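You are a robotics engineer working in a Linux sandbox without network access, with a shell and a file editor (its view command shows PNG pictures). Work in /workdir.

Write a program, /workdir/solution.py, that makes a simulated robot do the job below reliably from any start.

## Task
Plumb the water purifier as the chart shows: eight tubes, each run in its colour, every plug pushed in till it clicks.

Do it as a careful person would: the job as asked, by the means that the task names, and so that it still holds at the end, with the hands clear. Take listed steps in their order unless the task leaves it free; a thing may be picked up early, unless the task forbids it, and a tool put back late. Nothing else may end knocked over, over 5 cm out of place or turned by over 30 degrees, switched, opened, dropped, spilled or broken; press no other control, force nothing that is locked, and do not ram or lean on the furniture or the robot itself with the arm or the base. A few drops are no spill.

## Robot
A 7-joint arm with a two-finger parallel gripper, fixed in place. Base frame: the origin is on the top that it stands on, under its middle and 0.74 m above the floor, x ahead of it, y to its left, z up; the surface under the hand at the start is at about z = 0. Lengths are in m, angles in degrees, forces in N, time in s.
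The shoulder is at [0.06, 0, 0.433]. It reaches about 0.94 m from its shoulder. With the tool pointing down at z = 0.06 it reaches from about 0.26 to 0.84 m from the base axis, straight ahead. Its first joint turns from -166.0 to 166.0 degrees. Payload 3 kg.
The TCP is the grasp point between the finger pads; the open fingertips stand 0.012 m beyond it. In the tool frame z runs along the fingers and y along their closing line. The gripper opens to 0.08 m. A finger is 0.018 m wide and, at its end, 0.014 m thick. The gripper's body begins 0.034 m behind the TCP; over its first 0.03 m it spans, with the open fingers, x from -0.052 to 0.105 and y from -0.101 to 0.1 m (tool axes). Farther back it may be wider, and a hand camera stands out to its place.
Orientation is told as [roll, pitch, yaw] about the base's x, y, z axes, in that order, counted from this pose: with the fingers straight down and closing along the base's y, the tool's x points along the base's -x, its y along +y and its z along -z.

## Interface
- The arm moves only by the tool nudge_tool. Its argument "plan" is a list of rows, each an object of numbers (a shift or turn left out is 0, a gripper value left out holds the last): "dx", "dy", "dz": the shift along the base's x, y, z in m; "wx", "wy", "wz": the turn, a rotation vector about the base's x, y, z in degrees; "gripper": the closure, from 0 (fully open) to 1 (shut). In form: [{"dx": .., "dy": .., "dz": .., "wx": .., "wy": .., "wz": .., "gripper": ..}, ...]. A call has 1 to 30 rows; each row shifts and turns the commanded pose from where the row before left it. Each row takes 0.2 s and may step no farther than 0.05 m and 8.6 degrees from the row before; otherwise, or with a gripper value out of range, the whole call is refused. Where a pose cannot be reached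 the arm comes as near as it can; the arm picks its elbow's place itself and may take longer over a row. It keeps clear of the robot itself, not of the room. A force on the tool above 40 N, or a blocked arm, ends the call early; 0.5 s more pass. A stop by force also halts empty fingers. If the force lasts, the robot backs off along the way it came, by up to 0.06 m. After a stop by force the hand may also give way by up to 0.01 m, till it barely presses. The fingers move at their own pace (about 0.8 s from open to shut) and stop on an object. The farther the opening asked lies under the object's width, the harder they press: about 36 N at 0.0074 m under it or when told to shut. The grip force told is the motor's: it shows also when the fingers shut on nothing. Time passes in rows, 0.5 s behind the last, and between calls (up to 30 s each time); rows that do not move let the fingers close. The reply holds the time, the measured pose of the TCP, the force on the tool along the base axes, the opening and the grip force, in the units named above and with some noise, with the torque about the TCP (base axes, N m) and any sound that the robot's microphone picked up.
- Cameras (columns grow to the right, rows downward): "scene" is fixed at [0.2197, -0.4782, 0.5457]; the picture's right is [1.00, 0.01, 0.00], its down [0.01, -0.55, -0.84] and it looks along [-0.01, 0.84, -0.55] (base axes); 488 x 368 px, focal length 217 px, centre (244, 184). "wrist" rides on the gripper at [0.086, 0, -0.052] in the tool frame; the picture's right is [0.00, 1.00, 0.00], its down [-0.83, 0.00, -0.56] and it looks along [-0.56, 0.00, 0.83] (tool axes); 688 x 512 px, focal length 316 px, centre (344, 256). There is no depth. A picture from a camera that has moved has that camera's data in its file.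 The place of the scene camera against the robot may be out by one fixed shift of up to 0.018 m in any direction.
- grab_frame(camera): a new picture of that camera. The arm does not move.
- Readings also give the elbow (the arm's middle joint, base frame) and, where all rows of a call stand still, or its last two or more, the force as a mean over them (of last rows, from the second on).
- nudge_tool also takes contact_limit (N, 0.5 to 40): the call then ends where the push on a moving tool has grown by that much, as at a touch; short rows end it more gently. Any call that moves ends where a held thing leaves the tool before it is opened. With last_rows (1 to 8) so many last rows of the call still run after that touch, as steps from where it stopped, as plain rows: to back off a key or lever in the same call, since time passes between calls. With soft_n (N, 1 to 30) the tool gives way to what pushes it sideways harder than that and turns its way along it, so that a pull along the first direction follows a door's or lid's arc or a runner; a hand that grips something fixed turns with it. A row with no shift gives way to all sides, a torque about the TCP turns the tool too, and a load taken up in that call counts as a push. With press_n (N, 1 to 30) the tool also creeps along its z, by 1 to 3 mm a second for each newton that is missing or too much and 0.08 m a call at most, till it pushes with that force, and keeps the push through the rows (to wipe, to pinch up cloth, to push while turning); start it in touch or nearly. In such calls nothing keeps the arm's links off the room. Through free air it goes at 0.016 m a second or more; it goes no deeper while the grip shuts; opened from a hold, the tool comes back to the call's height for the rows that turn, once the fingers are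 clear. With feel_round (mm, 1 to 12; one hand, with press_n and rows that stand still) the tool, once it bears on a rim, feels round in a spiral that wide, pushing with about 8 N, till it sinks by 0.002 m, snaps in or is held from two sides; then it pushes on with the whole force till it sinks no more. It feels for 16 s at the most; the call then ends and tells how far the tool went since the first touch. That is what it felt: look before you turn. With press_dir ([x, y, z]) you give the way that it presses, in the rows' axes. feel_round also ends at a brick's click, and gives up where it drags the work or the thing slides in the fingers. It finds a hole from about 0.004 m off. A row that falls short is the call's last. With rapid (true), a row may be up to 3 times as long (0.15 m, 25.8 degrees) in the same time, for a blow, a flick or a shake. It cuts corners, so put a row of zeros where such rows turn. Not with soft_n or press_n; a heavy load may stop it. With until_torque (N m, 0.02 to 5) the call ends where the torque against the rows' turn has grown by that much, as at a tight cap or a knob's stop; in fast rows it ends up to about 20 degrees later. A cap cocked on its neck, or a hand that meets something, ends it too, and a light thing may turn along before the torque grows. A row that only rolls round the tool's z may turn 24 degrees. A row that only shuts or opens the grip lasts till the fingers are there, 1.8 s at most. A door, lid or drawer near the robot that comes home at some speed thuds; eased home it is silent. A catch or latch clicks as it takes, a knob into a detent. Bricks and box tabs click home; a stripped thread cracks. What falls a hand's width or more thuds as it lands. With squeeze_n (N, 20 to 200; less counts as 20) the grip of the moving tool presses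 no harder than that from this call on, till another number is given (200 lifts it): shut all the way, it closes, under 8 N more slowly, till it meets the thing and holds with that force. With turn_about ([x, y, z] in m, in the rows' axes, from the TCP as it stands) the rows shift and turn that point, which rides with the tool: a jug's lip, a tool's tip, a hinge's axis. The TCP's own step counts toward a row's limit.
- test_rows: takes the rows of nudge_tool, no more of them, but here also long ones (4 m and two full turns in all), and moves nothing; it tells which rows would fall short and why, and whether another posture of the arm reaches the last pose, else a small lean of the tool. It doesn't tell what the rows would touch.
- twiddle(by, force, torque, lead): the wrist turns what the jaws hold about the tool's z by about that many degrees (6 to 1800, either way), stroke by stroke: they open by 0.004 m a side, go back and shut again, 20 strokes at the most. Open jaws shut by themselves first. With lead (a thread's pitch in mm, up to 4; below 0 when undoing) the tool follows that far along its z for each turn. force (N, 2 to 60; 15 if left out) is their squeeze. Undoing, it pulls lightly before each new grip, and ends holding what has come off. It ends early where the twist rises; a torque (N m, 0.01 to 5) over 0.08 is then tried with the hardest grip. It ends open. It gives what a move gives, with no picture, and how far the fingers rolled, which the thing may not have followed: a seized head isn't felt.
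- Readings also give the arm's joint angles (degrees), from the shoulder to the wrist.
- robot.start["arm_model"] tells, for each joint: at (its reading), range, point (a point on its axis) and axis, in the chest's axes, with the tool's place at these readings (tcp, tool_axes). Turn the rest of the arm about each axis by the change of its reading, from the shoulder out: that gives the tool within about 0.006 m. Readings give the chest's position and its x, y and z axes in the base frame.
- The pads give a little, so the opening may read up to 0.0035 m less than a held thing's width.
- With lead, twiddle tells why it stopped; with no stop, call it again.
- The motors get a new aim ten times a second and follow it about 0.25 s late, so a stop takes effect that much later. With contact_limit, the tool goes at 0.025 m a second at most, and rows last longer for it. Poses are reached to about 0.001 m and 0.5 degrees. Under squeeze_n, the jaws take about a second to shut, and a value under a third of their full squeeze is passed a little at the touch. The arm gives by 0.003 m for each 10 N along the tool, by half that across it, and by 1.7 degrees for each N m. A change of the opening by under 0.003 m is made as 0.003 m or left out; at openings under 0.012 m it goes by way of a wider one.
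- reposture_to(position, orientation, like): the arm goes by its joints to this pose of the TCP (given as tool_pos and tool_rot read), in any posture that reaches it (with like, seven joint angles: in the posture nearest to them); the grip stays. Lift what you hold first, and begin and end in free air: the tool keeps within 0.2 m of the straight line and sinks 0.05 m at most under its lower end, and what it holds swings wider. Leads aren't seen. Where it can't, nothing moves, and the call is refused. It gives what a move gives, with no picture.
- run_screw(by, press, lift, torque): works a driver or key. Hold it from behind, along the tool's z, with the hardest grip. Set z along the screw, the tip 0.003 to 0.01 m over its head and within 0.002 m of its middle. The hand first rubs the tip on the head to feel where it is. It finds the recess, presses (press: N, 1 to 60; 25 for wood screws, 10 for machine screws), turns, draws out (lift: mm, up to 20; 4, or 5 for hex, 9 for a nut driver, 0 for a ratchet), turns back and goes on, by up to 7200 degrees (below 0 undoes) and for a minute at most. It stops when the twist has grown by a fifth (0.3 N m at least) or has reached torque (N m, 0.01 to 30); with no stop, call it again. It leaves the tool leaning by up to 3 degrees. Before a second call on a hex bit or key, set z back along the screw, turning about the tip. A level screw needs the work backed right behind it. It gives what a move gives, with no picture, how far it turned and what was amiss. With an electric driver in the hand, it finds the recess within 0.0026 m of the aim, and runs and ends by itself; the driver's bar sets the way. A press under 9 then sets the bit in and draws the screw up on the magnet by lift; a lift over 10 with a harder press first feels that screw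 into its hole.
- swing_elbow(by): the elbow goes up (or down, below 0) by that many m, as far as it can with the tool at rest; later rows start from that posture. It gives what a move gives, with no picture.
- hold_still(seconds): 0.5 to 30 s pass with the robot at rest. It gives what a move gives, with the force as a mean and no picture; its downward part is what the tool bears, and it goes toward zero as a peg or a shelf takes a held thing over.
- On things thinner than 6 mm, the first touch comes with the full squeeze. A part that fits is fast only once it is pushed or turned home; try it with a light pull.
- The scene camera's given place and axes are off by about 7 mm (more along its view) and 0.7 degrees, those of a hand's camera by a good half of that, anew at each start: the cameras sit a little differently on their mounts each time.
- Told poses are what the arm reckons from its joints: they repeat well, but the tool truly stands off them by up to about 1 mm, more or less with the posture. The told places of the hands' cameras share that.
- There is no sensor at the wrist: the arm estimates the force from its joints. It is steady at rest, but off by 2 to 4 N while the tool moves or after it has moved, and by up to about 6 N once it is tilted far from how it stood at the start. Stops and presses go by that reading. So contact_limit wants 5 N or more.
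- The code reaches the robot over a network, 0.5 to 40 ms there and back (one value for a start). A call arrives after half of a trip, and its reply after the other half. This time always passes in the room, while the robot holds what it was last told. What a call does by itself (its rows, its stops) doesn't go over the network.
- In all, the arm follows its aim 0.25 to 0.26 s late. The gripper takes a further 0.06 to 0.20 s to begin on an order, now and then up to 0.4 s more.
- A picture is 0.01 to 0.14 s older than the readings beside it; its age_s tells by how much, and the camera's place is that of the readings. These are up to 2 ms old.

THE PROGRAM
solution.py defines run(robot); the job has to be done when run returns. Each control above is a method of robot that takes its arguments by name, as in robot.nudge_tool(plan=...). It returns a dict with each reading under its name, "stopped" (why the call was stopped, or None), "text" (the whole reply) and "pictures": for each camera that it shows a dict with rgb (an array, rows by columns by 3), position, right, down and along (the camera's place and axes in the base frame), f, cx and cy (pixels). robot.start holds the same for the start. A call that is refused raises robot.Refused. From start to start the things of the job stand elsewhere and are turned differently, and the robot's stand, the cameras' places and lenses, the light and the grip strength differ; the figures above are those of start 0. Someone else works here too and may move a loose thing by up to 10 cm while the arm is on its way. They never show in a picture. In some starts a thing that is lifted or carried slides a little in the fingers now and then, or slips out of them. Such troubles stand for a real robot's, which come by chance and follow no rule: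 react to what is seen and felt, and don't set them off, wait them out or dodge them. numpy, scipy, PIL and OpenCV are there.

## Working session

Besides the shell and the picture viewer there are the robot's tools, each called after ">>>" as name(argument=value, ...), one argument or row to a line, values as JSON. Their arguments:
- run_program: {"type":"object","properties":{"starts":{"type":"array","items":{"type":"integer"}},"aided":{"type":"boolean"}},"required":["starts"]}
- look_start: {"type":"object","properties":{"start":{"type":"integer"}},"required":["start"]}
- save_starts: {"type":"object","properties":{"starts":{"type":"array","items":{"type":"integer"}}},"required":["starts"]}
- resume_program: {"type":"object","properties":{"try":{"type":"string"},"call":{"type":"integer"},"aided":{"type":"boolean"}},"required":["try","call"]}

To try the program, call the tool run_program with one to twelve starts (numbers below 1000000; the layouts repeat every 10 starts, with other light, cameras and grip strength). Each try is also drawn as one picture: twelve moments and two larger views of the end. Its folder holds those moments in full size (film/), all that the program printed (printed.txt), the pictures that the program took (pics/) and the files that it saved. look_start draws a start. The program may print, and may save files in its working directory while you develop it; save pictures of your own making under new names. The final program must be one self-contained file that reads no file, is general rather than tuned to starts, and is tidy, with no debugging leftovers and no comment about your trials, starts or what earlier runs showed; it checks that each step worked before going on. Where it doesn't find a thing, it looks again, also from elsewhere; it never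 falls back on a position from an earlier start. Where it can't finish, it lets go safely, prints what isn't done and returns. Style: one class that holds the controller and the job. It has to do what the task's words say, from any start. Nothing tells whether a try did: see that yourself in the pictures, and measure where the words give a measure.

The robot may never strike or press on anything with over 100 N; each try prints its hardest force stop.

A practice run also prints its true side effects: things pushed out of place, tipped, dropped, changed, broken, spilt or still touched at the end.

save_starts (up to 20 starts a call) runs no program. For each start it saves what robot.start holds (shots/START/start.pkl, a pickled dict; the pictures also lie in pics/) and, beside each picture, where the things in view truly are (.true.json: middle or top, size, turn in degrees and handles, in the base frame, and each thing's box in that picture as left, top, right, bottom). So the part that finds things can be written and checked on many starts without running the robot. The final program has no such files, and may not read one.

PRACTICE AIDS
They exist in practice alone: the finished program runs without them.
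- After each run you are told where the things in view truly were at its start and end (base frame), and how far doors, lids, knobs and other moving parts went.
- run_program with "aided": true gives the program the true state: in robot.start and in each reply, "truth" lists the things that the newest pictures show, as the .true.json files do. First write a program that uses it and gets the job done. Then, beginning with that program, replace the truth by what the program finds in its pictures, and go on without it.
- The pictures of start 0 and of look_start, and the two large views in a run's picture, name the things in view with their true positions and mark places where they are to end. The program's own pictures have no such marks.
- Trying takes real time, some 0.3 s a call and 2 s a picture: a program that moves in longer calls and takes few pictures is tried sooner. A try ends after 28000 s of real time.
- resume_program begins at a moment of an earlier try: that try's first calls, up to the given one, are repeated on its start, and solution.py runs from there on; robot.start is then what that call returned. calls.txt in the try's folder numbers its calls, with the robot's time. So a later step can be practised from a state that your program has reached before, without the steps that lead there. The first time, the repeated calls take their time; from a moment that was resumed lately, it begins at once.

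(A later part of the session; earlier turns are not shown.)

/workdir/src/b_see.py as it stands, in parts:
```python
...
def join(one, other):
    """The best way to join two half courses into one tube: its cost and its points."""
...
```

```bash
cd /workdir && sed -n 1130,1668p solution.py
```

```text
            return []
        if self.last["grip_width"] < OPEN - 0.005:
            self.set_fingers(OPEN)
        return [self.look_down()]

    def sweep(self):
        """Views of the table from along the whole row."""
        self.withdraw()
        views = []
        for number, y in enumerate(np.linspace(0.36, -0.36, 7) * np.copysign(1, self.place[1])):
            y += self.random.uniform(-0.025, 0.025)
            choices = [(-0.14, y, 0.21, -35), (-0.11, y, 0.21, -22), (-0.11, 0.85 * y, 0.21, -22),
                       (-0.09, y, 0.18, -22), (-0.09, 0.7 * y, 0.18, -22)]
            views += self.view_from(choices[1 - number % 2:])
        if len(views) < 5:
            raise RuntimeError("the arm found no way along the row")
        return views

    def look_back(self, views, plugs):
        """Add views of the tubes that lie toward the back or the ends of the table; True if there are any."""
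        count = len(views)
        for plug in sorted(plugs, key=lambda plug: abs(plug.centre[1] - self.place[1])):
            bend = plug.centre - 0.2 * plug.axis
            x, y = max(bend[0], TABLE_BACK + 0.02), bend[1]
            if plug.port is None and (x < -0.37 or abs(y) > 0.5) and not seeing(views[count:], np.r_[x, y, 0]):
                y = 0.9 * plug.centre[1]
                views += self.view_from([(x + 0.2, y, 0.21, -30), (x + 0.26, y, 0.24, -42), (x + 0.31, y, 0.26, -48),
                                         (x + 0.31, 0.85 * y, 0.26, -48)])
        return len(views) > count

    def survey(self):
        """Look over the table; return the views and all plugs, each with its mate and its tube's course."""
        views = self.sweep()
        for port in sorted(self.plugged):
            near = sorted(views, key=lambda view: np.linalg.norm(view.origin - port_place(port)))[:3]
            if any(find_ring(view, port_place(port), 0.002) is not None for view in near):
                self.plugged.remove(port)
        seated = []
        for colour, *ports in CHART:
            ends = [new_plug(colour, np.r_[port_place(port) - SHOULDER * X, 0, 0], 1, port)
                    for port in ports if port in self.plugged]
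            if len(ends) == 2:
                ends[0].mate, ends[1].mate = ends[::-1]
            seated += ends
        found = seated + find_plugs(views, seated, self.random)
        if self.look_back(views, found):
            found = seated + find_plugs(views, seated, self.random)
        self.trail = self.trail[-1:]
        plugs = []
        for colour in COLOURS:
            count = sum(run[0] == colour for run in CHART)
            plugs += pair_up(views, [plug for plug in found if plug.colour == colour][:2 * count + 2], count)
        return views, plugs

    def withdraw(self):
        """Lift the hand clear of the tubes, and go back the way that it came if no other way is open."""
        back = np.clip(self.place[0] + 0.06, 0, 0.04)
        if self.place[2] < (0.08 if back else 0.045):
            self.nudge((-back, 0, 0.04), step=0.02)
        trail = self.trail[:]
        while len(trail) > 1 and not self.way_to(trail[0].place, trail[0].tool)[0]:
            self.follow([trail.pop()])

    # ------------------------------------------------------------ choosing what to do

    def opening_move(self, views, plugs, run):
        """How to begin a run: the plug, its port, where its mate is to land, and the tubes in the way."""
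        colour, right, left = run
        tubes = loose_tubes(plugs)
        options = []
        for tube in (tube for tube in tubes if tube.colour == colour):
            covers = [other for other in tubes if other is not tube and overlap(views, other, tube) > 0]
            away = abs(tube.course[:, 1].mean() - port_y((left + right) / 2))
            for plug, port, side in ((tube, right, 1), (tube.mate, left, -1)):
                grasps = self.plug_grasps(plugs, plug)
                effort = min([3] + [grasp.cost for grasp in grasps[:1]]) + self.misfortune(plug.centre, "pick")
                for spread in (0.11, 0.13, 0.15):
                    landing = port_y(port) + side * spread
                    if any(abs(landing - port_y(taken)) < 0.046 for taken in self.plugged):
                        continue
                    zone = min(port_y(right) + 0.02, landing - 0.035), max(port_y(left) - 0.02, landing + 0.035)
                    in_way = covers + [other for other in tubes if other is not tube and intrudes(other, zone)
                                       and overlap(views, other, tube) <= 0]
                    cost = effort + 2 * len(in_way) + len(covers) + plug.hooked + 3 * away + 0.5 * (side < 0) + spread
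                    options.append(SimpleNamespace(plug=plug, port=port, landing=landing, zone=zone,
                                                   in_way=in_way, cost=cost))
        if not options:
            raise RuntimeError(f"no loose {colour} tube is in sight")
        return min(options, key=lambda option: option.cost)

    def misfortune(self, place, kind):
        """How often a kind of step has been tried about there since a plug last went home."""
        return sum(tried == kind and np.linalg.norm(centre - place) < 0.022 for centre, tried in self.attempts)

    def plug_grasps(self, plugs, plug):
        """Grasps from which the plug can go straight into a port, the best first."""
        if plug.likeness < 0.6 or abs(plug.pose[4]) > 25:
            return []
        own, stations = chain(plug)
        others = np.vstack([clutter(plugs, plug), own[stations > 0.06]])
        near, behind = obstacles(others, plug.centre - 0.015 * plug.axis), np.vstack([others, own])
        pitch = plug.pose[4] * ramp(plug.centre[2], 0.0085, 0.012)
        grasps = []
        for skew, tilt in product((0, 10, -10, 20, -20, 30, -30), (0, -3, -6, 3)):
            tool = aim(plug.pose[3] + skew, TILT + pitch + tilt)
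            middle = plug.centre - turn(Z, plug.pose[3] + skew) @ turn(Y, -pitch) @ (GOOD_GRIP[:3] + 0.015 * -X)
            middle = middle - 0.015 * plug.axis
            middle[2] = max(middle[2], 0.001 + np.abs(tool[2]) @ [0.009, 0, 0.012])
            room = min(self.hand_clearance(middle, tool, 0.03) - 0.002, camera_gap(behind, middle, tool) + 0.001)
            if room < 0:
                continue
            slack = 0.0075 / np.cos(np.radians(skew)) + 0.01 * abs(np.tan(np.radians(skew)))
            for left, right in product((0.002, 0.004, 0.008), repeat=2):
                place, opening = middle + tool[:, 1] * (left - right) / 2, 2 * slack + left + right
                space, aside = finger_room(*near, place, tool, opening)
                if space > -0.0005:
                    cost = (cramped(space) + cramped(left) + cramped(right) + cramped(room + 0.002)
                            + (skew / 25) ** 2 + (tilt / 6) ** 2 + 30 * abs(left - right) + 40 * abs(aside))
                    grasps.append(SimpleNamespace(place=place, tool=tool, opening=opening, aside=aside, cost=cost,
                                                  width=0.015))
        return sorted(grasps, key=lambda grasp: grasp.cost)

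    def loose_grasps(self, plugs, plug):
        """Grasps on the plug or its tube that are good enough for moving it, the best first."""
        own, stations = chain(plug)
        rest, failures = clutter(plugs, plug), self.misfortune(plug.centre, "move")
        spots = [(0.008, plug.centre - 0.008 * plug.axis, plug.axis, 0.015)] if plug.likeness > 0.55 else []
        spots += [(COLLET + k * TUBE_STEP, plug.course[k], plug.course[k - 1] - plug.course[k + 1], 0.0064)
                  for k in range(2, TUBE_STEPS // 2) if plug.misfit[k] < 1]
        grasps = []
        for station, point, along, width in spots:
            others = np.vstack([rest, own[(np.abs(stations - station) > 0.045)]])
            near, behind = obstacles(others, point), np.vstack([others, own])
            for facing, skew, tilt in product((0, 180), (0, 25, -25), (0, 15, -15)):
                yaw = wrapped(bearing(along) + facing + skew)
                tool = aim(yaw, tilt)
                place = np.r_[point[:2], max(point[2] + 0.005, 0.0007 + np.abs(tool[2]) @ [0.009, 0, 0.012])]
                slack = width + 0.02 * abs(np.tan(np.radians(skew)))
                room = min(self.hand_clearance(place, tool, 0.03) - 0.004, camera_gap(behind, place, tool))
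                for play in (0.003, 0.007) if room > 0 else ():
                    opening = slack + 2 * play
                    space, aside = finger_room(*near, place, tool, opening)
                    cost = (cramped(space) + cramped(play) + (skew / 30) ** 2 + abs(tilt) / 40 + (yaw / 150) ** 2
                            + 15 * station + 40 * abs(aside) + 2 * plug.hooked + self.random.uniform(0, 0.1 + failures))
                    if space > -0.004 - 0.002 * failures:
                        grasps.append(SimpleNamespace(place=place, tool=tool, opening=opening, aside=aside, cost=cost,
                                                      width=width, station=station, yaw=bearing(along), plug=plug))
        return sorted(grasps, key=lambda grasp: grasp.cost)

    def best_spots(self, spots):
        """A few of the cheapest spots (cost, centre, yaw) that lie apart and where a plug is easy to reach."""
        tried, found = [], []
        for cost, centre, yaw in sorted(spots, key=lambda spot: spot[0]):
            if len(found) == 4 or len(tried) == 80:
                break
            if all(np.linalg.norm(centre - other) > 0.025 or yaw != turned for other, turned in tried):
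                tried.append((centre, yaw))
                if self.strain(centre - turn(Z, yaw) @ GOOD_GRIP[:3], aim(yaw, TILT)) < 3:
                    found.append((cost, centre, yaw))
        return found

    def free_spots(self, plugs, plug, port):
        """Spots in which the open end of a begun run would be easy to take for its port."""
        others = np.vstack([clutter(plugs, plug), chain(plug.mate)[0][:20]])
        anchor, side = port_y(plug.mate.port), np.sign(plug.mate.port - port)
        spots = []
        for x, spread, yaw in grid(np.arange(-0.15, -0.05, 0.015), np.arange(0.04, 0.2, 0.01), [0, 20, 40]):
            centre, yaw = np.array([x, anchor + side * spread, 0.0075]), side * yaw
            axis, tool = direction(yaw, 0), aim(yaw, TILT)
            place = centre - turn(Z, yaw) @ GOOD_GRIP[:3]
            if self.hand_clearance(place, tool, 0.03) > 0.012:
                space = finger_gap(np.vstack(obstacles(others, place)), place, tool, 0.03)
                under = np.min(cdist(centre + np.outer([-0.04, 0, 0.018], axis), others[:, :3]) - others[:, 3])
                spots.append((3 * cramped(space / 3) + 2 * cramped((under - 0.007) / 2) + 5 * abs(x + 0.09)
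                              + abs(side * yaw - 200 * (spread - 0.04)) / 40 + 10 * max(0, spread - 0.15)
                              + self.misfortune(centre, "lay"), centre, yaw))
        return self.best_spots(spots)

    def parking_spots(self, plugs, tube, runs, zone):
        """Spots for the right plug of a loose tube, off the zone and off those of the runs that precede its own."""
        others = np.vstack([np.full((1, 4), 9)] + [chain(other)[0] for other in plugs
                                                   if other is not tube and other is not tube.mate])
        own = next((run for run in runs if run[0] == tube.colour), runs[-1])
        later = [(port_y(right) + 0.02, port_y(right) + 0.185) for _, right, _ in runs[:runs.index(own)]]
        legs = np.vstack([grid([0.01, -0.005, -0.02, -0.035], [-0.02, 0, WIDTH, WIDTH + 0.02], [0]),
                          grid(np.arange(-0.05, -0.22, -0.012), [0, WIDTH], [0])])
        spots = []
        for centre in grid([-0.07, -0.1, -0.27, -0.29], np.arange(-0.52, 0.52 - WIDTH, 0.01), [0.0075]):
            points = centre + legs
            gaps = cdist(points[:, :2], others[:, :2]).min(1) - 0.006
            stand = box_distance(points @ self.axes.T + self.origin, STAND[0] - Z, STAND[1])
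            cost = (6 * cramped(gaps / 3).mean() + cramped(gaps.min() / 2) + cramped(gaps[:16].min() / 4)
                    + 0.7 * abs(centre[1] - port_y(own[1])) + 5 * max(0, abs(centre[1] + WIDTH / 2) - 0.45)
                    + 0.6 * self.misfortune(centre, "lay"))
            if centre[0] < -0.2:
                cost += 0.5 + 10 * (stand.min() < 0.06)
            else:
                cost += (4 * bool(zone and zone[0] - WIDTH - 0.02 < centre[1] < zone[1] + 0.025)
                         + any(low - WIDTH < centre[1] < high for low, high in later) + 2 * (stand.min() < 0.01))
            spots.append((cost, centre, 0))
        return self.best_spots(spots)

    # ------------------------------------------------------------ taking and laying down

    def reachable(self, grasps):
        """Those of the grasps that the arm can get to, each with the route to the pose over it and the last step."""
        tried, routes = [], 0
        for grasp in grasps:
            if routes == 10 or len(tried) == 80:
                return
            if not any(np.abs(grasp.tool - other.tool).max() < 0.02
                       and np.abs(grasp.place - other.place).max() < 0.01 for other in tried):
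                tried.append(grasp)
                if self.strain(grasp.place, grasp.tool) < 8:
                    routes += 1
                    steps, bottom = self.way_to(grasp.place + HOVER * Z, grasp.tool, [(grasp.place, grasp.tool)])
                    if steps:
                        yield grasp, steps, bottom

    def close_on(self, grasp):
        """Come down round the thing from above and grip it."""
        self.set_fingers(grasp.opening)
        if grasp.aside:
            self.slide_to(grasp.place + grasp.aside * grasp.tool[:, 1] + HOVER * Z, grasp.tool)
            self.nudge((0.016 - HOVER) * Z, step=0.005, contact_limit=7)
        self.settle(grasp.place + (0.016 if grasp.aside else 0.03) * Z, grasp.tool, 0.0007)
        self.slide_to(grasp.place, step=0.005, contact_limit=7)
        if self.place[2] > grasp.place[2] + 0.003:
            raise RuntimeError("something was under the hand")
        self.set_fingers(0)
        if not grasp.width - 0.0036 < self.last["grip_width"] < grasp.width + 0.001:
            raise RuntimeError(f"the fingers closed to {self.last['grip_width']} m")

    def pick(self, views, plugs, plug):
        """Take a plug for plugging in; returns its pose in the hand, or None if it cannot be taken so."""
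        grasp, steps, _ = next(self.reachable(self.plug_grasps(plugs, plug)), (None, None, None))
        if not grasp:
            return None
        self.follow(steps)
        close = self.look_down()
        views = sorted(seeing(views, plug.centre), key=lambda view: np.linalg.norm(view.origin - plug.centre))[:3]
        seen = fit_plug([close, close] + views, plug.colour, plug.pose, [0.0015, 0.0015, 0.001, 3, 5], self.random, 10)
        likeness = plug_likeness([close], plug.colour, seen.pose[None])[0]
< truncated lines 244-256 >
...ol, side, goal, goal_tool, landing, station):
        """Ways to lift a loose tube till it hangs clear, and to land its far plug at y = landing.

        The tube is held `station` behind its near plug and bends round to `side`; the highest way comes first.
        """
        shrink = max(0.65, 1 - 1.5 * station)
        hang, touch, rest = (0.06, 0.31, 0.16) if station < COLLET else (-0.03, 0.25 * shrink, 0.12 * shrink)
        rise_y, drop_y = place[1] - 0.04 * side, landing - side * hang
        for top, ahead, turned in product((HANG, HANG - 0.04, HANG - 0.1), (0, 0.04, 0.08), (0, 1)):
            top, drop_x = top * shrink, goal[0] + ahead
            rise_x = ahead + (place[0] if place[0] < -0.2 else -0.06)
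            half = turn(rotation_between(tool, goal_tool), turned / 2) @ tool
            poses = [(place + [min(0, -0.06 - place[0]), 0, 0.04], tool),
                     (np.r_[np.clip(place[0], rise_x - ahead - 0.07, -0.065), rise_y, 0.2 * shrink], half),
                     (np.r_[rise_x, rise_y, top], goal_tool if turned else tool),
                     (np.r_[drop_x, drop_y, top], goal_tool),
                     (np.r_[goal[0] + ahead / 2, drop_y, min(top - 0.01, touch)], goal_tool),
                     (np.r_[goal[0], landing - side * min(0.12, side * (landing - goal[1])), rest], goal_tool)]
            if abs(rise_x - drop_x) > 0.1:
                corner = np.r_[max(rise_x, drop_x), rise_y if rise_x < drop_x else drop_y, top]
                poses.insert(3, (corner, poses[2 if rise_x < drop_x else 3][1]))
            yield poses

    def shift(self, grasp, approach, route):
        """Grip a plug or tube, carry it along a route, set it down and let go of it."""
        self.follow(approach)
        self.close_on(grasp)
        self.carry(route[:-1])
        self.slide_to(route[-1].place, route[-1].tool, contact_limit=7)
        self.set_fingers(0.028)

    def laying_pose(self, grasp, share, *plugs_at):
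        """The tool pose that lays a gripped tube down with its plugs so placed, turned by a share of the way."""
        point, yaw = resting_point(*plugs_at, grasp.station)
        return np.r_[point[:2], 0.02], turn(Z, share * wrapped(yaw - grasp.yaw)) @ grasp.tool

    def park(self, plugs, tube, spots):
        """Lift a loose tube clear of the others and lay it down in one of the spots."""
        grasps = self.loose_grasps(plugs, tube) + self.loose_grasps(plugs, tube.mate)
        self.attempts += [(tube.centre, "move"), (tube.mate.centre, "move")]
        for grasp, approach, bottom in self.reachable(sorted(grasps, key=lambda grasp: grasp.cost)):
            side = curl(grasp.plug)
            for share, (_, spot, _) in product((1, 0.5), spots):
                centre, landing = [spot, spot + WIDTH * Y][::int(side)]
                place, tool = self.laying_pose(grasp, share, centre, 0, landing, 0)
                for poses in self.hauls(grasp.place, grasp.tool, side, place, tool, landing[1], grasp.station):
                    route = self.route(poses + [(place + 0.03 * Z, tool), (place, tool)], bottom)
                    if route:
                        self.attempts.append((spot, "lay"))
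                        return self.shift(grasp, approach, route)
        raise RuntimeError("no way was found to move the tube")

    def relocate(self, plugs, plug, port):
        """Lift the open end of a begun run clear of the other tubes and lay it where it can be taken."""
        spots, grasps = self.free_spots(plugs, plug, port), self.loose_grasps(plugs, plug)
        self.attempts.append((plug.centre, "move"))
        for grasp, approach, bottom in self.reachable(grasps):
            slack = 0.9 * (TUBE_STEPS * TUBE_STEP + COLLET - grasp.station)
            for share, (_, spot, yaw) in product((1, 0.5), spots):
                place, tool = self.laying_pose(grasp, share, spot, yaw, plug.mate.centre, 0)
                poses = []
                for over, held in ((np.r_[min(grasp.place[0], -0.06), grasp.place[1]], grasp.tool),
                                   ((place + 2.5 * grasp.station * (spot - place))[:2], tool)):
                    leash = np.sqrt(max(0.001, slack ** 2 - np.sum((over - plug.mate.course[0, :2]) ** 2)))
                    poses.append((np.r_[over, min(0.07 + 0.85 * grasp.station, PORT_HEIGHT + leash)], held))
                route = self.route(poses + [(place + 0.03 * Z, tool), (place, tool)], bottom)
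                if route:
                    self.attempts.append((spot, "lay"))
                    return self.shift(grasp, approach, route)
        raise RuntimeError("no way was found to move the plug")

    def let_go(self):
        """Lay down whatever is in the hand, away from the face, and open the fingers."""
        if 0.002 < self.last["grip_width"] and self.last["finger_force"] > 5 and self.place[2] > 0.03:
            self.nudge((-np.clip(self.place[0] + 0.11, 0, 0.09), 0, 0), contact_limit=10)
            self.nudge((0, 0, 0.025 - self.place[2]), contact_limit=7)
        self.set_fingers(max(self.last["grip_width"], 0.026))

    # ------------------------------------------------------------ plugging in

    def pose_for(self, grip, tip, roll):
        """The tool pose that puts the held plug's tip at a place, square to the face."""
        hand = turn(X, roll) @ turn(Y, grip[4]) @ turn(Z, -grip[3])
        return tip - hand @ (grip[:3] + TIP * direction(*grip[3:])), hand @ aim(0, TILT)

    def tip(self, grip):
        """Where the held plug's tip is."""
        return self.place + self.hand @ (grip[:3] + TIP * direction(*grip[3:]))

    def bring(self, grip, plug, port, landing):
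        """Carry the held plug to its port; returns the roll about its axis with which the arm reaches it.

        If the tube's far plug is to land somewhere else than it lies, the tube is lifted clear on the way.
        """
        for roll in (0, 8, -8, 15, -15, 20, -20):
            place, tool = self.pose_for(grip, port_place(port) + SHOWING, roll)
            ending = [(place + [-0.01, 0, 0.02], tool), (place, tool), (place + 0.035 * X, tool)]
            if max(self.strain(*pose) for pose in ending) > 8:
                continue
            x, y, z = self.place
            ways = [[(np.r_[min(x, max(x - 0.02, back)), y, z + 0.03], self.tool),
                     (np.r_[min(x, back), y, height], self.tool), (np.r_[back, place[1], height], tool)]
                    for back, height in ((-0.085, CARRY), (-0.06, CARRY + 0.02))]
            if landing is not None and (abs(plug.mate.centre[1] - landing) > 0.04 or plug.mate.centre[0] < -0.16
                                        or abs(wrapped(plug.pose[3])) > 45):
                ways = [*self.hauls(self.place, self.tool, curl(plug), place, tool, landing, 0), *ways]
            for poses in ways:
                steps = self.route(poses + ending, plain=2)
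                if steps:
                    self.carry(steps[:-1])
                    return roll
        raise RuntimeError("the port is out of reach")

    def sight(self, grip, port, roll):
        """Hold the plug before the port's dark hole and measure both: (grip, the hole's place)."""
        hole = port_place(port)
        for _ in range(3):
            views = []
            for rise in (0.005, -0.005, 0):
                self.settle(*self.pose_for(grip, hole + SHOWING + rise * Z, roll), 0.002)
                views.append(self.look())
            shift, rims = port_shift(views[-1], port)
            seen, (collet, _, band, _) = find_grip(views, self.place, self.hand, grip)
            if sum(rims) > 0.7:
                hole = port_place(port) + shift
            if collet < 0.4:
                raise RuntimeError("the plug does not sit well in the hand")
            if band < 0.55:
                seen = pitched(seen, np.clip(seen[4], -8, -4))
            moved = np.linalg.norm(self.tip(seen) - self.tip(grip))
            grip = seen
            if moved < 0.006:
                break
        return grip, hole

    def enter(self, grip, hole, roll):
        """Feel the tip into the hole, trying round its measured place; the grip that got it in, or None.

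        A plug that droops hides its front from the camera, so it may droop more than was measured.
        """
        droops = np.arange(grip[4], -13.5, -1.5) if grip[4] < -3 else grip[4] - np.array([0, 1.5])
        for dy, pitch in [*product([0], droops), (0, grip[4] + 1.5), (0.0012, grip[4]), (-0.0012, grip[4])]:
            guess = pitched(grip, pitch)
            self.settle(*self.pose_for(guess, hole + [-0.003, dy, 0], roll))
            self.nudge(0.012 * X, step=0.001, contact_limit=10)
            depth = self.tip(guess)[0] - hole[0]
            if depth > 0.0045:
                return guess
            self.nudge(-(depth + 0.004) * X)
        return None

    def push_home(self, grip, hole):
        """Push the plug on until it clicks, or as far as the hand has room to; True if it clicked."""
        left = hole[0] + TIP - SHOULDER - self.tip(grip)[0]
        room = self.hand_clearance(self.place + left * X, self.tool, 0.015) + 0.004
        self.nudge(max(0, left + (0.009 if room > 0 else min(room, -0.003))) * X, step=0.001, rest=2)
        clicked = "snap" in self.last["text"]
        self.nudge(max(-0.008, min(0, self.force[0] / 2700)) * X)
        return clicked

    def plug_in(self, views, plugs, plug, port, landing=None):
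        """Take a plug and push it home in its port; False if it cannot be taken as it lies."""
        self.attempts.append((plug.centre, "pick"))
        grip = self.pick(views, plugs, plug) if self.misfortune(plug.centre, "pick") % 3 else None
        if grip is None:
            return False
        roll = self.bring(grip, plug, port, landing)
        for _ in range(2):
            grip, hole = self.sight(grip, port, roll)
            entered = self.enter(grip, hole, roll)
            if entered is not None:
                break
        else:
            raise RuntimeError("the plug did not find the hole")
        grip, off_middle = entered, entered[1]
        clicked = self.push_home(grip, hole)
        for _ in range(2):
            if clicked:
                break
            depth = min(self.tip(grip)[0] - hole[0], 0.011)
            self.set_fingers(0.024)
            grip = GOOD_GRIP + [0.001, 0, 0, 0, -3]
            self.settle(*self.pose_for(grip, hole + depth * X, roll), 0.0007)
            self.set_fingers(0)
            clicked = self.push_home(grip, hole)
        if not clicked:
            raise RuntimeError("the plug did not click")
        self.plugged.add(port)
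        self.attempts = []
        self.set_fingers(0.026)
        self.recentre(off_middle)
        return True

    # ------------------------------------------------------------ the job

    def uncover(self, views, plugs, tube):
        """The tube itself or, if loose tubes lie on it, the uppermost of them."""
        for _ in range(2):
            tube = next((other for other in loose_tubes(plugs)
                         if other is not tube and overlap(views, other, tube) > 0), tube)
        return tube

    def begin_run(self, views, plugs, runs):
        """Clear a tube out of the next run's way, or lay the run's tube ready, or plug in its first end."""
        move = self.opening_move(views, plugs, runs[0])
        patient = self.steps_spent[runs[0]] <= 8
        for tube in move.in_way if patient else ():
            tube = self.uncover(views, plugs, tube)
            if tube is not move.plug and tube is not move.plug.mate:
                spots = self.parking_spots(plugs, tube, runs[1:] or runs, move.zone)
                if spots and spots[0][0] < 5 and self.misfortune(tube.centre, "move") < 3:
                    return self.park(plugs, tube, spots)
        tube = move.plug if curl(move.plug) > 0 else move.plug.mate
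        untangle = patient and move.plug.hooked and self.misfortune(tube.centre, "move") < 2
        if untangle or not self.plug_in(views, plugs, move.plug, move.port, move.landing):
            self.park(plugs, tube, self.parking_spots(plugs, tube, runs, None))

    def finish_run(self, views, plugs, runs):
        """Plug in the open end of a begun run, or move it to where it can be taken."""
        _, *ports = runs[0]
        plug = next((plug.mate for plug in plugs if plug.port in ports), None)
        if plug is None:
            raise RuntimeError("the tube's open end is not in sight")
        port = sum(ports) - plug.mate.port
        sure = plug.certainty > max(6, 14 - 2 * self.steps_spent[runs[0]])
        if not (sure and self.plug_in(views, plugs, plug, port)):
            tube = self.uncover(views, plugs, plug)
            if tube is plug or self.misfortune(tube.centre, "move") > 1:
                self.relocate(plugs, plug, port)
            else:
                zone = port_y(ports[0]), port_y(ports[1]) + 0.05
                self.park(plugs, tube, self.parking_spots(plugs, tube, runs, zone))

    @property
    def open_runs(self):
        runs = [run for run in CHART if not self.plugged >= set(run[1:])]
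        return sorted(runs, key=lambda run: self.steps_spent[run] // PATIENCE)

    def advance(self, views, plugs):
        """Bring the first open run one step on."""
        runs = self.open_runs
        self.steps_spent[runs[0]] += 1
        if self.plugged & set(runs[0][1:]):
            self.finish_run(views, plugs, runs)
        else:
            self.begin_run(views, plugs, runs)

    def locate(self):
        """Find the purifier and its ports, beginning anew if that fails; True once they are found."""
        for _ in range(3):
            try:
                self.spot_purifier()
                self.unfold()
                self.calibrate()
                return True
            except Exception as setback:
                print(f"Setback: {setback}.")
        return False

    def plumb(self):
        """Survey the table and take one step, over and over, till a survey shows every port plugged."""
        for _ in range(MAX_STEPS):
            try:
                views, plugs = self.survey()
                if not self.open_runs:
                    return
                self.advance(views, plugs)
            except Exception as setback:
                print(f"Setback: {setback}.")
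                self.let_go()

    def work(self):
        """Do the job, end with the hand empty and clear, and tell what is not done."""
        if self.locate():
            self.plumb()
        if self.place[2] < 0.15:
            self.nudge((-np.clip(self.place[0] + 0.08, 0, 0.06), 0, 0.18 - self.place[2]), contact_limit=15)
        for colour, right, left in self.open_runs:
            print(f"Not done: the {colour} tube between {PORTS[left]} and {PORTS[right]}.")
        print(f"{len(self.plugged)} of {len(PORTS)} plugs are home.")


def run(robot):
    Plumber(robot).work()
```

```bash
cd /workdir && ls runs | tail -12; cat t38.py; echo ----; cat t39.py; echo ---; cat fm.py; d=$(ls -d runs/038*134* | head -1); ls $d; cat $d/printed.txt | head -60
```

```text
037_start116
037_start123
038_start130
038_start131
038_start132
038_start133
038_start134
038_start135
038_start136
038_start137
038_start138
038_start139
from fm import *
run=sys.argv[1]; P,S=surveys(run); print([s[-1][0] for s in S])
a,b=int(sys.argv[2]),int(sys.argv[3]); ims=[]
for s in S[a:b]:
    im=mo.mosaic(P,views(P,s),[],s=600)[:,20:500].copy(); cv2.putText(im,'%d'%s[-1][0],(5,im.shape[0]-8),0,.6,(255,255,255),2); ims.append(im)
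tile(ims,3)
----
from fm import *
ims=[]
for a in sys.argv[1:]:
    run,a,b=a.split(':'); P,S=surveys(run); print(run,len(S),[s[-1][0] for s in S[int(a):int(b)]])
    for s in S[int(a):int(b)]:
        im=mo.mosaic(P,views(P,s),[],s=560)[:,20:390].copy(); cv2.putText(im,run[-3:]+':%d'%s[-1][0],(5,im.shape[0]-8),0,.6,(255,255,255),2); ims.append(im)
tile(ims,4)
---
# final-build inspection: fm.py RUN_start[:call] ...   mosaic of the survey that ends at or before the call (default: last)
from fake import *
import mo
def surveys(run):
    d='/workdir/runs/'+run; i=int(run.split('start')[-1])%10; P=mk(i); y,dd,c=LAY[i]; P.axes=turn(Z,y); P.origin=P.axes@[dd,c,0]
    calls=[int(l.split()[0]) for l in open(d+'/calls.txt') if 'grab_frame' in l]
    fs=sorted(glob.glob(d+'/pics/*_wrist.json'),key=lambda x:int(x.split('/')[-1].split('_')[0])); fs=fs[-len(calls):]
    out=[]; cur=[]; prev=-9
    for n,f in zip(calls,fs):
        p=json.load(open(f)); al=np.array(p['along'])@P.axes; z=p['position'][2]
        if z>.17 and al[0]<.3 and n>25:
            if len(cur)>=7 and al[0]>-.1 and abs((np.array(p['position'])-P.origin)@P.axes[:,1])>.25 and cur[-1][2]!=0 and n-prev>6 or n-prev>16: out.append(cur); cur=[]
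            cur.append((n,f,1)); prev=n
    return P,[s for s in out+[cur] if len(s)>=5]
def views(P,s):
    V=[]
    for n,f,_ in s:
        p=json.load(open(f)); p['rgb']=cv2.imread(f[:-4]+'png')[...,::-1].copy(); V.append(P.view_of(p))
    return V
if __name__=='__main__':
    ims=[]
    for a in sys.argv[1:]:
        run,*n=a.split(':'); P,S=surveys(run); s=min(S,key=lambda s:abs(s[-1][0]-int(n[0]))) if n else S[-1]
        im=mo.mosaic(P,views(P,s),[],s=800)
        for k in range(16): cv2.putText(im,str(k),(int((.7-port_y(k))*800)-6,12),0,.4,(255,255,0),1)
        im=im[:400,80:1040] if n else im[:250,190:930]; im=im.copy(); cv2.putText(im,run[-3:]+':%d'%s[-1][0],(5,im.shape[0]-8),0,.6,(255,255,255),2); ims.append(im)
    tile(ims,2 if len(ims)>2 else 1)
calls.txt
film
film.png
pics
printed.txt
solution.py
Setback: carrying was stopped (stopped in row 2: the force on the tool changed by as much as was asked; the commanded pose now lies on the row's line, as far along as the tool got).
Setback: something was under the hand.
Setback: the port is out of reach.
Setback: something was under the hand.
Setback: something was under the hand.
Setback: the port is out of reach.
Setback: a move was stopped (the force on the tool passed its limit at 45 N (the readings are from after the stop); the commanded pose is now the measured one).
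Setback: a move was stopped (the force on the tool passed its limit at 44 N (the readings are from after the stop); the commanded pose is now the measured one).
Setback: a move was stopped (the force on the tool passed its limit at 42 N (the readings are from after the stop); the commanded pose is now the measured one).
Setback: a move was stopped (the force on the tool passed its limit at 40 N (the readings are from after the stop); the commanded pose is now the measured one).
Setback: the fingers closed to 0.0 m.
Setback: something was under the hand.
Setback: something was under the hand.
Setback: something was under the hand.
Setback: something was under the hand.
Setback: the fingers closed to 0.0 m.
Setback: carrying was stopped (stopped in row 2: the force on the tool changed by as much as was asked; the commanded pose now lies on the row's line, as far along as the tool got).
Setback: a move was stopped (the force on the tool passed its limit at 40 N (the readings are from after the stop); the commanded pose is now the measured one).
16 of 16 plugs are home.
```

```bash
cd /workdir && for s in 130 134 133 138 139; do echo == $s; grep -n -i -E "limit at|passed" runs/038_start$s/calls.txt | cut -c1-260; done; head -5 runs/038_start134/calls.txt | cut -c1-300; wc -l runs/038_start134/calls.txt; ls runs/038_start134/film; cat mk.sh fin.sh; cat src/z_dev*; cat mkx.py
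```

```text
== 130
== 134
== 133
== 138
== 139
1 0.0 s grab_frame
2 1.9 s nudge_tool
3 3.6 s nudge_tool
4 5.5 s reposture_to
5 7.0 s reposture_to
3105 runs/038_start134/calls.txt
00_0s.png
01_80s.png
02_221s.png
03_429s.png
04_772s.png
05_1055s.png
06_1616s.png
07_2212s.png
08_2723s.png
09_3178s.png
10_3924s.png
11_4365s.png
#!/bin/bash
cd /workdir; (cat src/[a-m]_*.py src/z_dev.py; echo "MAX_STEPS = ${1:-30}") > solution.py; python3 -c "import ast;ast.parse(open('solution.py').read())"; wc -l solution.py
#!/bin/bash
cd /workdir; (cat src/[a-m]_*.py | grep -v '^ *self\.\(note\|keep\)('; printf '\n\ndef run(robot):\n    Plumber(robot).work()\n') > solution.py
python3 -c "import ast;ast.parse(open('solution.py').read())"; python3 -m pyflakes solution.py; python3 -m pycodestyle --max-line-length=120 solution.py 2>&1 | head -20; awk 'length>120{print FILENAME": "FNR": "length}' solution.py; wc -l solution.py

    def note(self, *a):
        if a[0] == '==': a += ('t', self.last['t'], 'call', self.robot.n)
        print(*a, file=LOG, flush=True)
        if a[0] == 'TROUBLE' and type(a[1]) is not RuntimeError:
            import traceback; traceback.print_exc(file=LOG); print('CRASH')

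    def keep(self, name, data):
        import pickle
        def slim(v): return SimpleNamespace(n=self.robot.pics[tuple(v.told_origin)], **{k: (None if k == 'rgb' else x) for k, x in vars(v).items() if k not in ('maps', 'grey')})
        if name == 'survey': data = ([slim(v) for v in data[0]], data[1])
        else: data = ([slim(v) for v in data[0]],) + tuple(data[1:])
        pickle.dump((data, dict(origin=self.origin, axes=self.axes, mount=self.mount, side=self.side, plugged=self.plugged, table_colour=self.table_colour, attempts=self.attempts, steps_spent=self.steps_spent, last={k: v for k, v in self.last.items() if k != 'pictures'})), open(f'{name}_{self.robot.n:04d}.pkl', 'wb'))


LOG, TR = open('log.txt', 'w'), open('trace.txt', 'w')


class Counter:
    def __init__(s, r): s.r = r; s.n = 0; s.start = r.start; s.Refused = r.Refused; s.pics = {}
    def __getattr__(s, k):
        def f(**a):
            s.n += 1
            try: r = getattr(s.r, k)(**a)
            except s.Refused as e:
                print('refused', s.n, np.round(a.get('like', 0)), np.round(a.get('position', 0), 3), np.round(a.get('orientation', 0)), file=LOG, flush=True); raise
            if 'tool_pos' in r: print(s.n, k, {x: (len(y), y[0]) if x == 'plan' else y for x, y in a.items()}, '=>', [l for l in r['text'].split('\n') if not l.startswith(('chest', 'elbow', 'wrist_t'))], file=TR, flush=True)
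            else: s.pics[tuple(r['pictures'][a['camera']]['position'])] = s.n
            return r
        return f


def run(robot):
    import time
    np.set_printoptions(precision=3, suppress=True, linewidth=200)
    P = Plumber(Counter(robot))
    try: P.work()
    except Exception:
        import traceback; traceback.print_exc(file=LOG); LOG.flush(); print('CRASH')
    print('END', len(P.plugged), P.last['t'], round(time.process_time()))
# mkx.py RUN CALL STEPS [exp.py]: build a solution that goes on from a saved survey
import sys,glob,pickle,base64,os
from dv import *
run,call,steps=sys.argv[1:4]
f=min(glob.glob(f'/workdir/runs/{run}/survey_*.pkl'),key=lambda f:abs(int(f[-8:-4])-int(call)))
_,st=pickle.load(open(f,'rb')); st.pop('last'); start=pickle.load(open(f"/workdir/shots/{int(run.split('start')[-1])%10}/start.pkl",'rb'))
start={k:start[k] for k in ('arm_model','chest position','chest axes')}
src=''.join(open(x).read() for x in sorted(glob.glob('/workdir/src/[a-m]_*.py')))+open('/workdir/src/z_dev.py').read()
src+=f'''
MAX_STEPS={steps}
import pickle,base64
ST,START=pickle.loads(base64.b64decode({base64.b64encode(pickle.dumps((st,start)))!r}))
def resume(P): P.plumb()
{open(sys.argv[4]).read() if len(sys.argv)>4 else ''}
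def run(robot):
    import time
    np.set_printoptions(precision=3, suppress=True, linewidth=200)
    C=Counter(robot); C.start=START; C.n={int(f[-8:-4])}; P=Plumber(C); P.__dict__.update(ST); P.last=C.hold_still(seconds=.5)
    try: resume(P)
    except Exception:
        import traceback; traceback.print_exc(file=LOG); LOG.flush(); print('CRASH')
    print('END', len(P.plugged), P.last['t'], round(time.process_time()))
'''
open('/workdir/solution.py','w').write(src); print(f)
```

```bash
cd /workdir && sed -n 1370,1390p solution.py; cat fake.py; cat mo.py; cat t37.py
```

```text
        views = sorted(seeing(views, plug.centre), key=lambda view: np.linalg.norm(view.origin - plug.centre))[:3]
        seen = fit_plug([close, close] + views, plug.colour, plug.pose, [0.0015, 0.0015, 0.001, 3, 5], self.random, 10)
        likeness = plug_likeness([close], plug.colour, seen.pose[None])[0]
        if likeness < 0.35:
            raise RuntimeError("the plug is not where it was")
        plug.pose, plug.centre, plug.axis = seen.pose, seen.centre, seen.axis
        grasp, steps, _ = next(self.reachable(self.plug_grasps(plugs, plug)), (None, None, None))
        if not grasp:
            return None
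        if np.abs(steps[-1].joints - self.joints).max() > 12:
            self.follow(steps)
        self.close_on(grasp)
        centre, axis = (plug.centre - self.place) @ self.hand, plug.axis @ self.hand
        return np.array([np.hypot(*centre[:2]), 0, centre[2], 0, np.degrees(np.arcsin(axis[2]))])

    def hauls(self, place, tool, side, goal, goal_tool, landing, station):
        """Ways to lift a loose tube till it hangs clear, and to land its far plug at y = landing.

        The tube is held `station` behind its near plug and bends round to `side`; the highest way comes first.
        """
        shrink = max(0.65, 1 - 1.5 * station)
from dv import *
import dv
LAY={0:(-45,.40,.41),1:(0,.40,.31),2:(-45,.35,.46),3:(-45,.40,.31),4:(-45,.4,.41),5:(45,.40,-.39),6:(-45,.40,.31),7:(-45,.4,.41),8:(-45,.35,.46),9:(0,.40,.11)}
class Fake:
    class Refused(Exception): pass
    def __init__(s,i,lay=None):
        s.start=pickle.load(open(f'/workdir/shots/{i}/start.pkl','rb')); s.K=Plumber(s); s.q=s.K.joints; s.p=s.K.place; s.R=s.K.tool; s.n=0
        y,d,c=lay or LAY[i]; s.A=turn(Z,y); s.o=s.A@[d,c,0]; s.T=Plumber(s); s.T.axes,s.T.origin=s.A,s.o; s.minclear=1; s.log=[]; s.tp,s.tR=s.p,s.R
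    def rep(s):
        t,R,_,_=s.K.forward(s.q[None]); s.n+=1; s.tp,s.tR=t[0],R[0]
        return {'stopped':None,'text':'','tool_pos':t[0],'tool_rot':Rotation.from_matrix(R[0]@DOWN).as_euler('xyz',degrees=True),'joint angles':s.q,'force':[0,0,0],'t':s.n}
    def mv(s,q):
        t,R,_,_=s.K.forward(s.q+(q-s.q)*np.linspace(0,1,6)[:,None])
        c=min(s.T.hand_clearance((a-s.o)@s.A,s.A.T@r,.04) for a,r in zip(t,R)); s.minclear=min(s.minclear,c); s.q=q
    def nudge_tool(s,plan,**k):
        for r in plan:
            s.p=s.p+[r.get(a,0) for a in('dx','dy','dz')]; s.R=turn(np.array([r.get(a,0) for a in('wx','wy','wz')]),1)@s.R
            s.mv(s.K.solve(s.p,s.R,[s.q],10)[0][0])
        return s.rep()
    def reposture_to(s,position,orientation,like):
        s.p=np.array(position); s.R=Rotation.from_euler('xyz',orientation,degrees=True).as_matrix()@DOWN; s.mv(np.array(like)); s.log.append(like); return s.rep()
    def grab_frame(s,camera):
        R=s.tR; return {'pictures':{'wrist':dict(rgb=np.zeros((8,8,3),np.uint8),f=316.,cx=344,cy=256,position=s.tp+R@CAMERA,right=R@Y,down=R@unit(np.array([-.83,0,-.56])),along=R@unit(SIGHT))}}
def setup(i,lay=None,k0=6):
    F=Fake(i,lay); P=Plumber(F)
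    dv.find_row=lambda v:(3,F.o+F.A@port_place(k0),bearing(F.A[:,0]))
    def fr(view,e,reach):
        T=(port_place(np.arange(16))@F.A.T+F.o-P.origin)@P.axes; j=np.linalg.norm(T-e,axis=1).argmin(); uv=project(view,T[j])
        return T[j] if np.linalg.norm(T[j]-e)<reach and 20<uv[0]<668 and 20<uv[1]<340 else None
    dv.find_ring=fr
    return F,P
if __name__=='__main__':
  for i,lay in [(i,None) for i in (0,1,2,3,5,6,9)]+[(5,(45,.4,-.31)),(5,(0,.4,-.31)),(5,(45,.35,-.46)),(9,(0,.35,.21))]:
    for k0 in (4,11):
        F,P=setup(i,lay,k0); t=time.time(); L=[]; lk=P.look; P.look=lambda:(L.append(1),lk())[1]
        try:
            P.spot_purifier(); P.take_side(); P.calibrate(); n=len(L); V=P.survey_views(np.linspace(.36,-.36,5))
            print(i,lay,k0,'cal views',n,'surv',len(V),'calls',F.n,'clear %.3f'%F.minclear,'err',np.linalg.norm(P.origin-F.o).round(4),'%.1fs'%(time.time()-t))
        except Trouble as e: print(i,lay,k0,e)
# top-down mosaic of surveys: mo.py RUN n1 n2 ... 
from dv import *
def mosaic(P,V,pl,s=700,lines=True):
    xs=np.arange(.03,-.47,-1/s); ys=np.arange(.7,-.7,-1/s)
    G=np.stack(np.meshgrid(xs,ys,indexing='ij'),-1); G=np.concatenate([G,np.full(G.shape[:2]+(1,),.008)],-1)
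    best=np.full(G.shape[:2],9.); im=np.zeros(G.shape[:2]+(3,),np.uint8)
    for v in V:
        p,R=tool_of(P,v); P.classified(v,p,R,.08)
        uv=project(v,G).astype(np.float32); ok=np.isfinite(cv2.remap(v.maps['table'],uv[...,0],uv[...,1],0,borderValue=np.nan))
        d=np.where(ok,np.linalg.norm((G-v.origin)[...,:2]*[.5,1],axis=-1),9); m=d<best; best[m]=d[m]
        im[m]=cv2.remap(v.rgb[...,::-1].copy(),uv[...,0],uv[...,1],1)[m]
    f=lambda Q:np.c_[(.7-Q[:,1])*s,(.03-Q[:,0])*s].round().astype(np.int32)
    for k,p in enumerate(pl):
        if lines and p.course is not None: cv2.polylines(im,[f(p.course)],False,(255,0,255),1)
        a=f(np.array([p.centre+TIP*p.axis])); cv2.putText(im,str(p.port) if p.port is not None else 'o',tuple(a[0].tolist()),0,.4,(255,255,0),1)
    return im
if __name__=='__main__':
    ims=[]; run=None
    for a in sys.argv[1:]:
        if '_' in a: run=a; continue
        if a=='-': LN=False; continue
        fs=sorted(glob.glob(f'/workdir/runs/{run}/survey_*.pkl')); f=min(fs,key=lambda f:abs(int(f[-8:-4])-int(a)))
        P,(V,pl)=rd(f); im=mosaic(P,V,pl,lines=globals().get('LN',True)); cv2.putText(im,run[-2:]+':'+f[-8:-4],(5,20),0,.6,(255,255,255),2); ims.append(im)
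    tile(ims,2 if len(ims)>3 else 1)
from fake import *
import fake
Plumber.note=lambda s,*a:s.__dict__.setdefault('N',[]).append(a)
class F2(Fake):
    def rep(s):
        r=Fake.rep(s); r['grip_width']=.013; return r
fake.Fake=F2
Plumber.look_down=lambda s:0
def mkplug(x,y,yaw,side):
    p=new_plug('blue',np.array([x,y,.0075,yaw,0]),1); m=new_plug('blue',np.array([x,y+side*.05,.0075,yaw,0]),1)
    t=np.linspace(0,np.pi,43); p.course=np.c_[x-.026-.17*np.sin(t)**.7,y+side*.025*(1-np.cos(t)),0*t+.003]; p.course=np.nan_to_num(p.course); p.mate=m; return p
rng=np.random.default_rng(0)
for a in sys.argv[1:]:
    i,*lay=eval(a); F,P=setup(i,tuple(lay),6); t=time.time(); out=[]
    try:
        P.locate(); out.append('err %.3f'%np.linalg.norm(P.origin-F.o))
        for colour,right,left in CHART:
            for first in (1,0):
                try:
                    n=len(P.sweep()); P.trail=P.trail[-1:]
                    port=right if first else left
                    for k in range(3):
                        x,y,yaw=(rng.uniform(-.14,-.06),np.clip(port_y(right)+rng.uniform(-.1,.3),-.4,.4),rng.uniform(-25,25)) if first else (rng.uniform(-.1,-.06),port_y(right)+.13,rng.uniform(25,50))
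                        pl=mkplug(x,y,yaw,1); R=aim(yaw,TILT); p=pl.centre-turn(Z,yaw)@GOOD_GRIP[:3]
                        way,b=P.way_to(p+HOVER*Z,R,[(p,R)])
                        if way and P.strain(p,R)<8: break
                        way=None
                    if not way: out.append(f'{port}:nopick'); continue
                    P.follow(way); P.slide_to(p); P.N=[]
                    r=P.bring(GOOD_GRIP,pl,port,port_y(right)+.13 if first else None); P.nudge(.03*X); P.plugged.add(port)
                    top=[x for x in P.N if x[0]=='bring'][0][-1]
                    out.append(f'{port}'+(f'r{r}' if r else '')+(f'h{top}' if first and top<.38 else '')+(f'v{n}' if n<7 else '')+"'"*k)
                except Trouble as e: out.append(f'{port}:{e}')
    except Trouble as e: out.append(str(e))
    print(a,*out,'clear %.3f'%F.minclear,'%.0fs'%(time.time()-t),flush=True)
```

```bash
cd /workdir && cat > t40.py <<'E'
import sys
for run in sys.argv[1:]:
    L=[l.split() for l in open(f'/workdir/runs/{run}/calls.txt')]
    s=''.join({'grab_frame':'G','nudge_tool':'n','reposture_to':'R'}[l[3]] for l in L)
    for a in range(1100,len(s),100): print(a+1,s[a:a+100])
E
python3 t40.py 038_start134; ls runs/038_start134/pics | wc -l; ls runs/038_start134/pics | tail -3; grep -c grab runs/038_start134/calls.txt; sed -n 1200,1215p runs/038_start134/calls.txt
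```

```text
1101 RGRGRGRGRGRGRRRRGRRRRGnnnnnnnnnRnnnnnnGnGnGnnnnnnnnnnRRRnGRGRGRGRGRGRGRRRRGRRRRnnnnnnnnnnnnnnnnnnnnn
1201 RRRRRnGRRGRGRGRGRGRGRRRRGRRRnnnnnnnnnnnnnRRRRnGRGRGRGRGRGRGRRRRGRRRnnnnnnnnnnnnnnnnnnnnRRRnGRGRGRGRG
1301 RGRGRGRRRRGRRnnnnnnnnnnnnnnnnnRnnnnnnnnRRRnGRGRGRGRGRGRGRRRRGRRnnnnnnnRRRnGRGRGRGRGRGRGRRRRGRRRnnnnn
1401 nnnnnnnnRnnnnnnnnnnRRRnGRGRGRGRGRGRGRRRRGRRRnnnnnnnnnnnnnRnnnnnnnnnnRRRnGRGRGRGRGRGRGRRRRGRRRnnnnnnn
1501 nnnnnnnnnnnnnnnnRRRnGRGRGRGRGRGRGRGRRRRGRRRnnnnnnnnnnRnnnnRnnnnnnnnnnnnnnRRRRRRnGRGRGRGRGRGRGRRRRGRR
1601 RnnnnnnnnnnnnnRnnnnnnnnnnnRRRnGRGRGRGRGRGRGRRRRGRRnnnnnnnnnRnnnnnnnnnnnnnnRRnGRGRGRGRGRGRGRRRRGRRRRG
1701 RnnnnnnRRRRnGRGRGRGRGRGRGRRRRGRRnnnnnnnRRnGRGRGRGRGRGRGRRRRGRRnnnnnnnnnnnnnRnnnnnnnnnnnRRRnGRGRGRGRG
1801 RGRGRRRRGRRnnnnnRnnnnnnnnnRnnnnnnnnnnRRRnGRGRGRGRGRGRGRRRRGRRRnnnnnnRnnnnnnnnnnnnnnnnnnRRRnGRGRGRGRG
1901 RGRGRRRRGRRRnnnnnRRRnGRRGRGRGRGRGRGRRRRGRRRnnnnnnnnnnnnnnnRnnnnnnnnRRRnGRGRGRGRGRGRGRRRRGRRRRGRnnnnn
2001 nRRRRnGRGRGRGRGRGRGRRRRGRRRGnnnnnnnRnnnnnnnnnnnnnnnnnnnnnnGnGnGnnnnnnnnnRRRnGRGRGRGRGRGRGRRRRRGnnnnn
2101 nnnnRnnRnRnnGnGnGnnnnnnnnnnRRRnGRGRGRGRGRGRGRGRRRRRnnnnnnnnnnnnnnnnnRRnRnRnRnRnGRGRGRGRGRGRGRRRRRnnn
2201 nnnnnnnnnnnnnnRRnGRGRGRGRGRGRGRRRRRGnnnnnnnnnnnGnGnGnnnnnnnnRRRnGRGRGRGRGRGRGRRRRRnnnnnnnnnnnnnnnRnn
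2301 nnnnnnnnRRRnGRRGRGRGRGRGRGRGRRRRnnnnnnnnnnnnnnnnnnnnnnnnnRRRRnGRRGRGRGRGRGRGRGRRRRRnnnnnnRRRRnGRGRGR
2401 GRGRGRGRRRRRnnnnnnnnnnnnnnnRnnnnnnnRRRnGRGRGRGRGRGRGRRRRRnnnnnRRRnGRGRGRGRGRGRGRRRRRnnnnnnnRRRRnGRGR
2501 GRGRGRGRGRRRRRnnnnnnnRRRnGRGRGRGRGRGRGRRRRRnnnnnnnnnnnnnnnnnnnnnnRRRRnGRGRGRGRGRGRGRRRRRnnnnnnnRRRnG
2601 RGRGRGRGRGRGRRRRRnnnnnnnnnnRnnnnnnnnnRRRRRRRnGRGRGRGRGRGRGRRRRRnnnnnnnRnnnnnRnnnnnnnnnnnnnRRRnGRGRGR
2701 GRGRGRGRRRRRnnnnnnnnnnnnnnnnnRnnnnnnnRRRnGRGRGRGRGRGRGRRRRRnnnnnnnnnnnnRnnnnnnnnnnnRRRnGRGRGRGRGRGRG
2801 RRRRRnnnnnnnnnnnnnnnnnnnnRRRRnGRGRGRGRGRGRGRRRRRRnnnnnRRRnGRRGRGRGRGRGRGRRRRRnnnnnnnnnnnnnRRnGRGRGRG
2901 RGRGRGRRRRRnnnnnnnnnnnnnnRnnnRRRnGRRGRGRGRGRGRGRGRRRRRnnnnnnnnnnnnnnnnnnnnRRRnRnGRGRGRGRGRGRGRRRRRGn
3001 nnnnnnRnnnnnGnGnGnnnnnnnnnnRRRnGRGRGRGRGRGRGRRRRRGnnnnnnnnnnnnRnRnRnnnRnnGnGnGnnnnnnnnnnRRRnGRGRGRGR
3101 GRGRG
1172
993_wrist.png
996_wrist.json
996_wrist.png
584
1200 1804.4 s nudge_tool
1201 1808.0 s reposture_to
1202 1810.2 s reposture_to
1203 1811.6 s reposture_to
1204 1812.8 s reposture_to
1205 1814.2 s reposture_to
1206 1815.5 s nudge_tool
1207 1815.5 s grab_frame
1208 1817.3 s reposture_to
1209 1818.4 s reposture_to
1210 1818.4 s grab_frame
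1211 1819.8 s reposture_to
1212 1819.8 s grab_frame
1213 1821.3 s reposture_to
1214 1821.3 s grab_frame
1215 1822.6 s reposture_to
```

```bash
cd /workdir && sed -n 2150,2181p runs/038_start134/calls.txt | tr '\n' ';'; echo; sed -n 2972,2982p runs/038_start134/calls.txt | tr '\n' ';'; python3 fm.py 038_start134:2146 038_start134:2192 038_start134:2950 038_start134:2993
```

```text
2150 3115.2 s reposture_to;2151 3116.1 s reposture_to;2152 3117.4 s nudge_tool;2153 3118.3 s nudge_tool;2154 3120.2 s nudge_tool;2155 3121.3 s nudge_tool;2156 3123.6 s nudge_tool;2157 3125.8 s nudge_tool;2158 3128.1 s nudge_tool;2159 3129.0 s nudge_tool;2160 3129.9 s nudge_tool;2161 3130.8 s nudge_tool;2162 3131.7 s nudge_tool;2163 3133.9 s nudge_tool;2164 3136.0 s nudge_tool;2165 3138.2 s nudge_tool;2166 3139.9 s nudge_tool;2167 3141.0 s nudge_tool;2168 3141.9 s nudge_tool;2169 3143.3 s reposture_to;2170 3145.0 s reposture_to;2171 3145.7 s nudge_tool;2172 3147.1 s reposture_to;2173 3147.8 s nudge_tool;2174 3149.1 s reposture_to;2175 3149.8 s nudge_tool;2176 3151.5 s reposture_to;2177 3153.0 s nudge_tool;2178 3154.6 s reposture_to;2179 3157.4 s nudge_tool;2180 3157.4 s grab_frame;2181 3159.2 s reposture_to;
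2972 4213.0 s nudge_tool;2973 4214.1 s nudge_tool;2974 4215.0 s nudge_tool;2975 4216.3 s reposture_to;2976 4217.6 s reposture_to;2977 4218.9 s reposture_to;2978 4219.6 s nudge_tool;2979 4221.6 s reposture_to;2980 4222.7 s nudge_tool;2981 4222.7 s grab_frame;2982 4224.6 s reposture_to;
```

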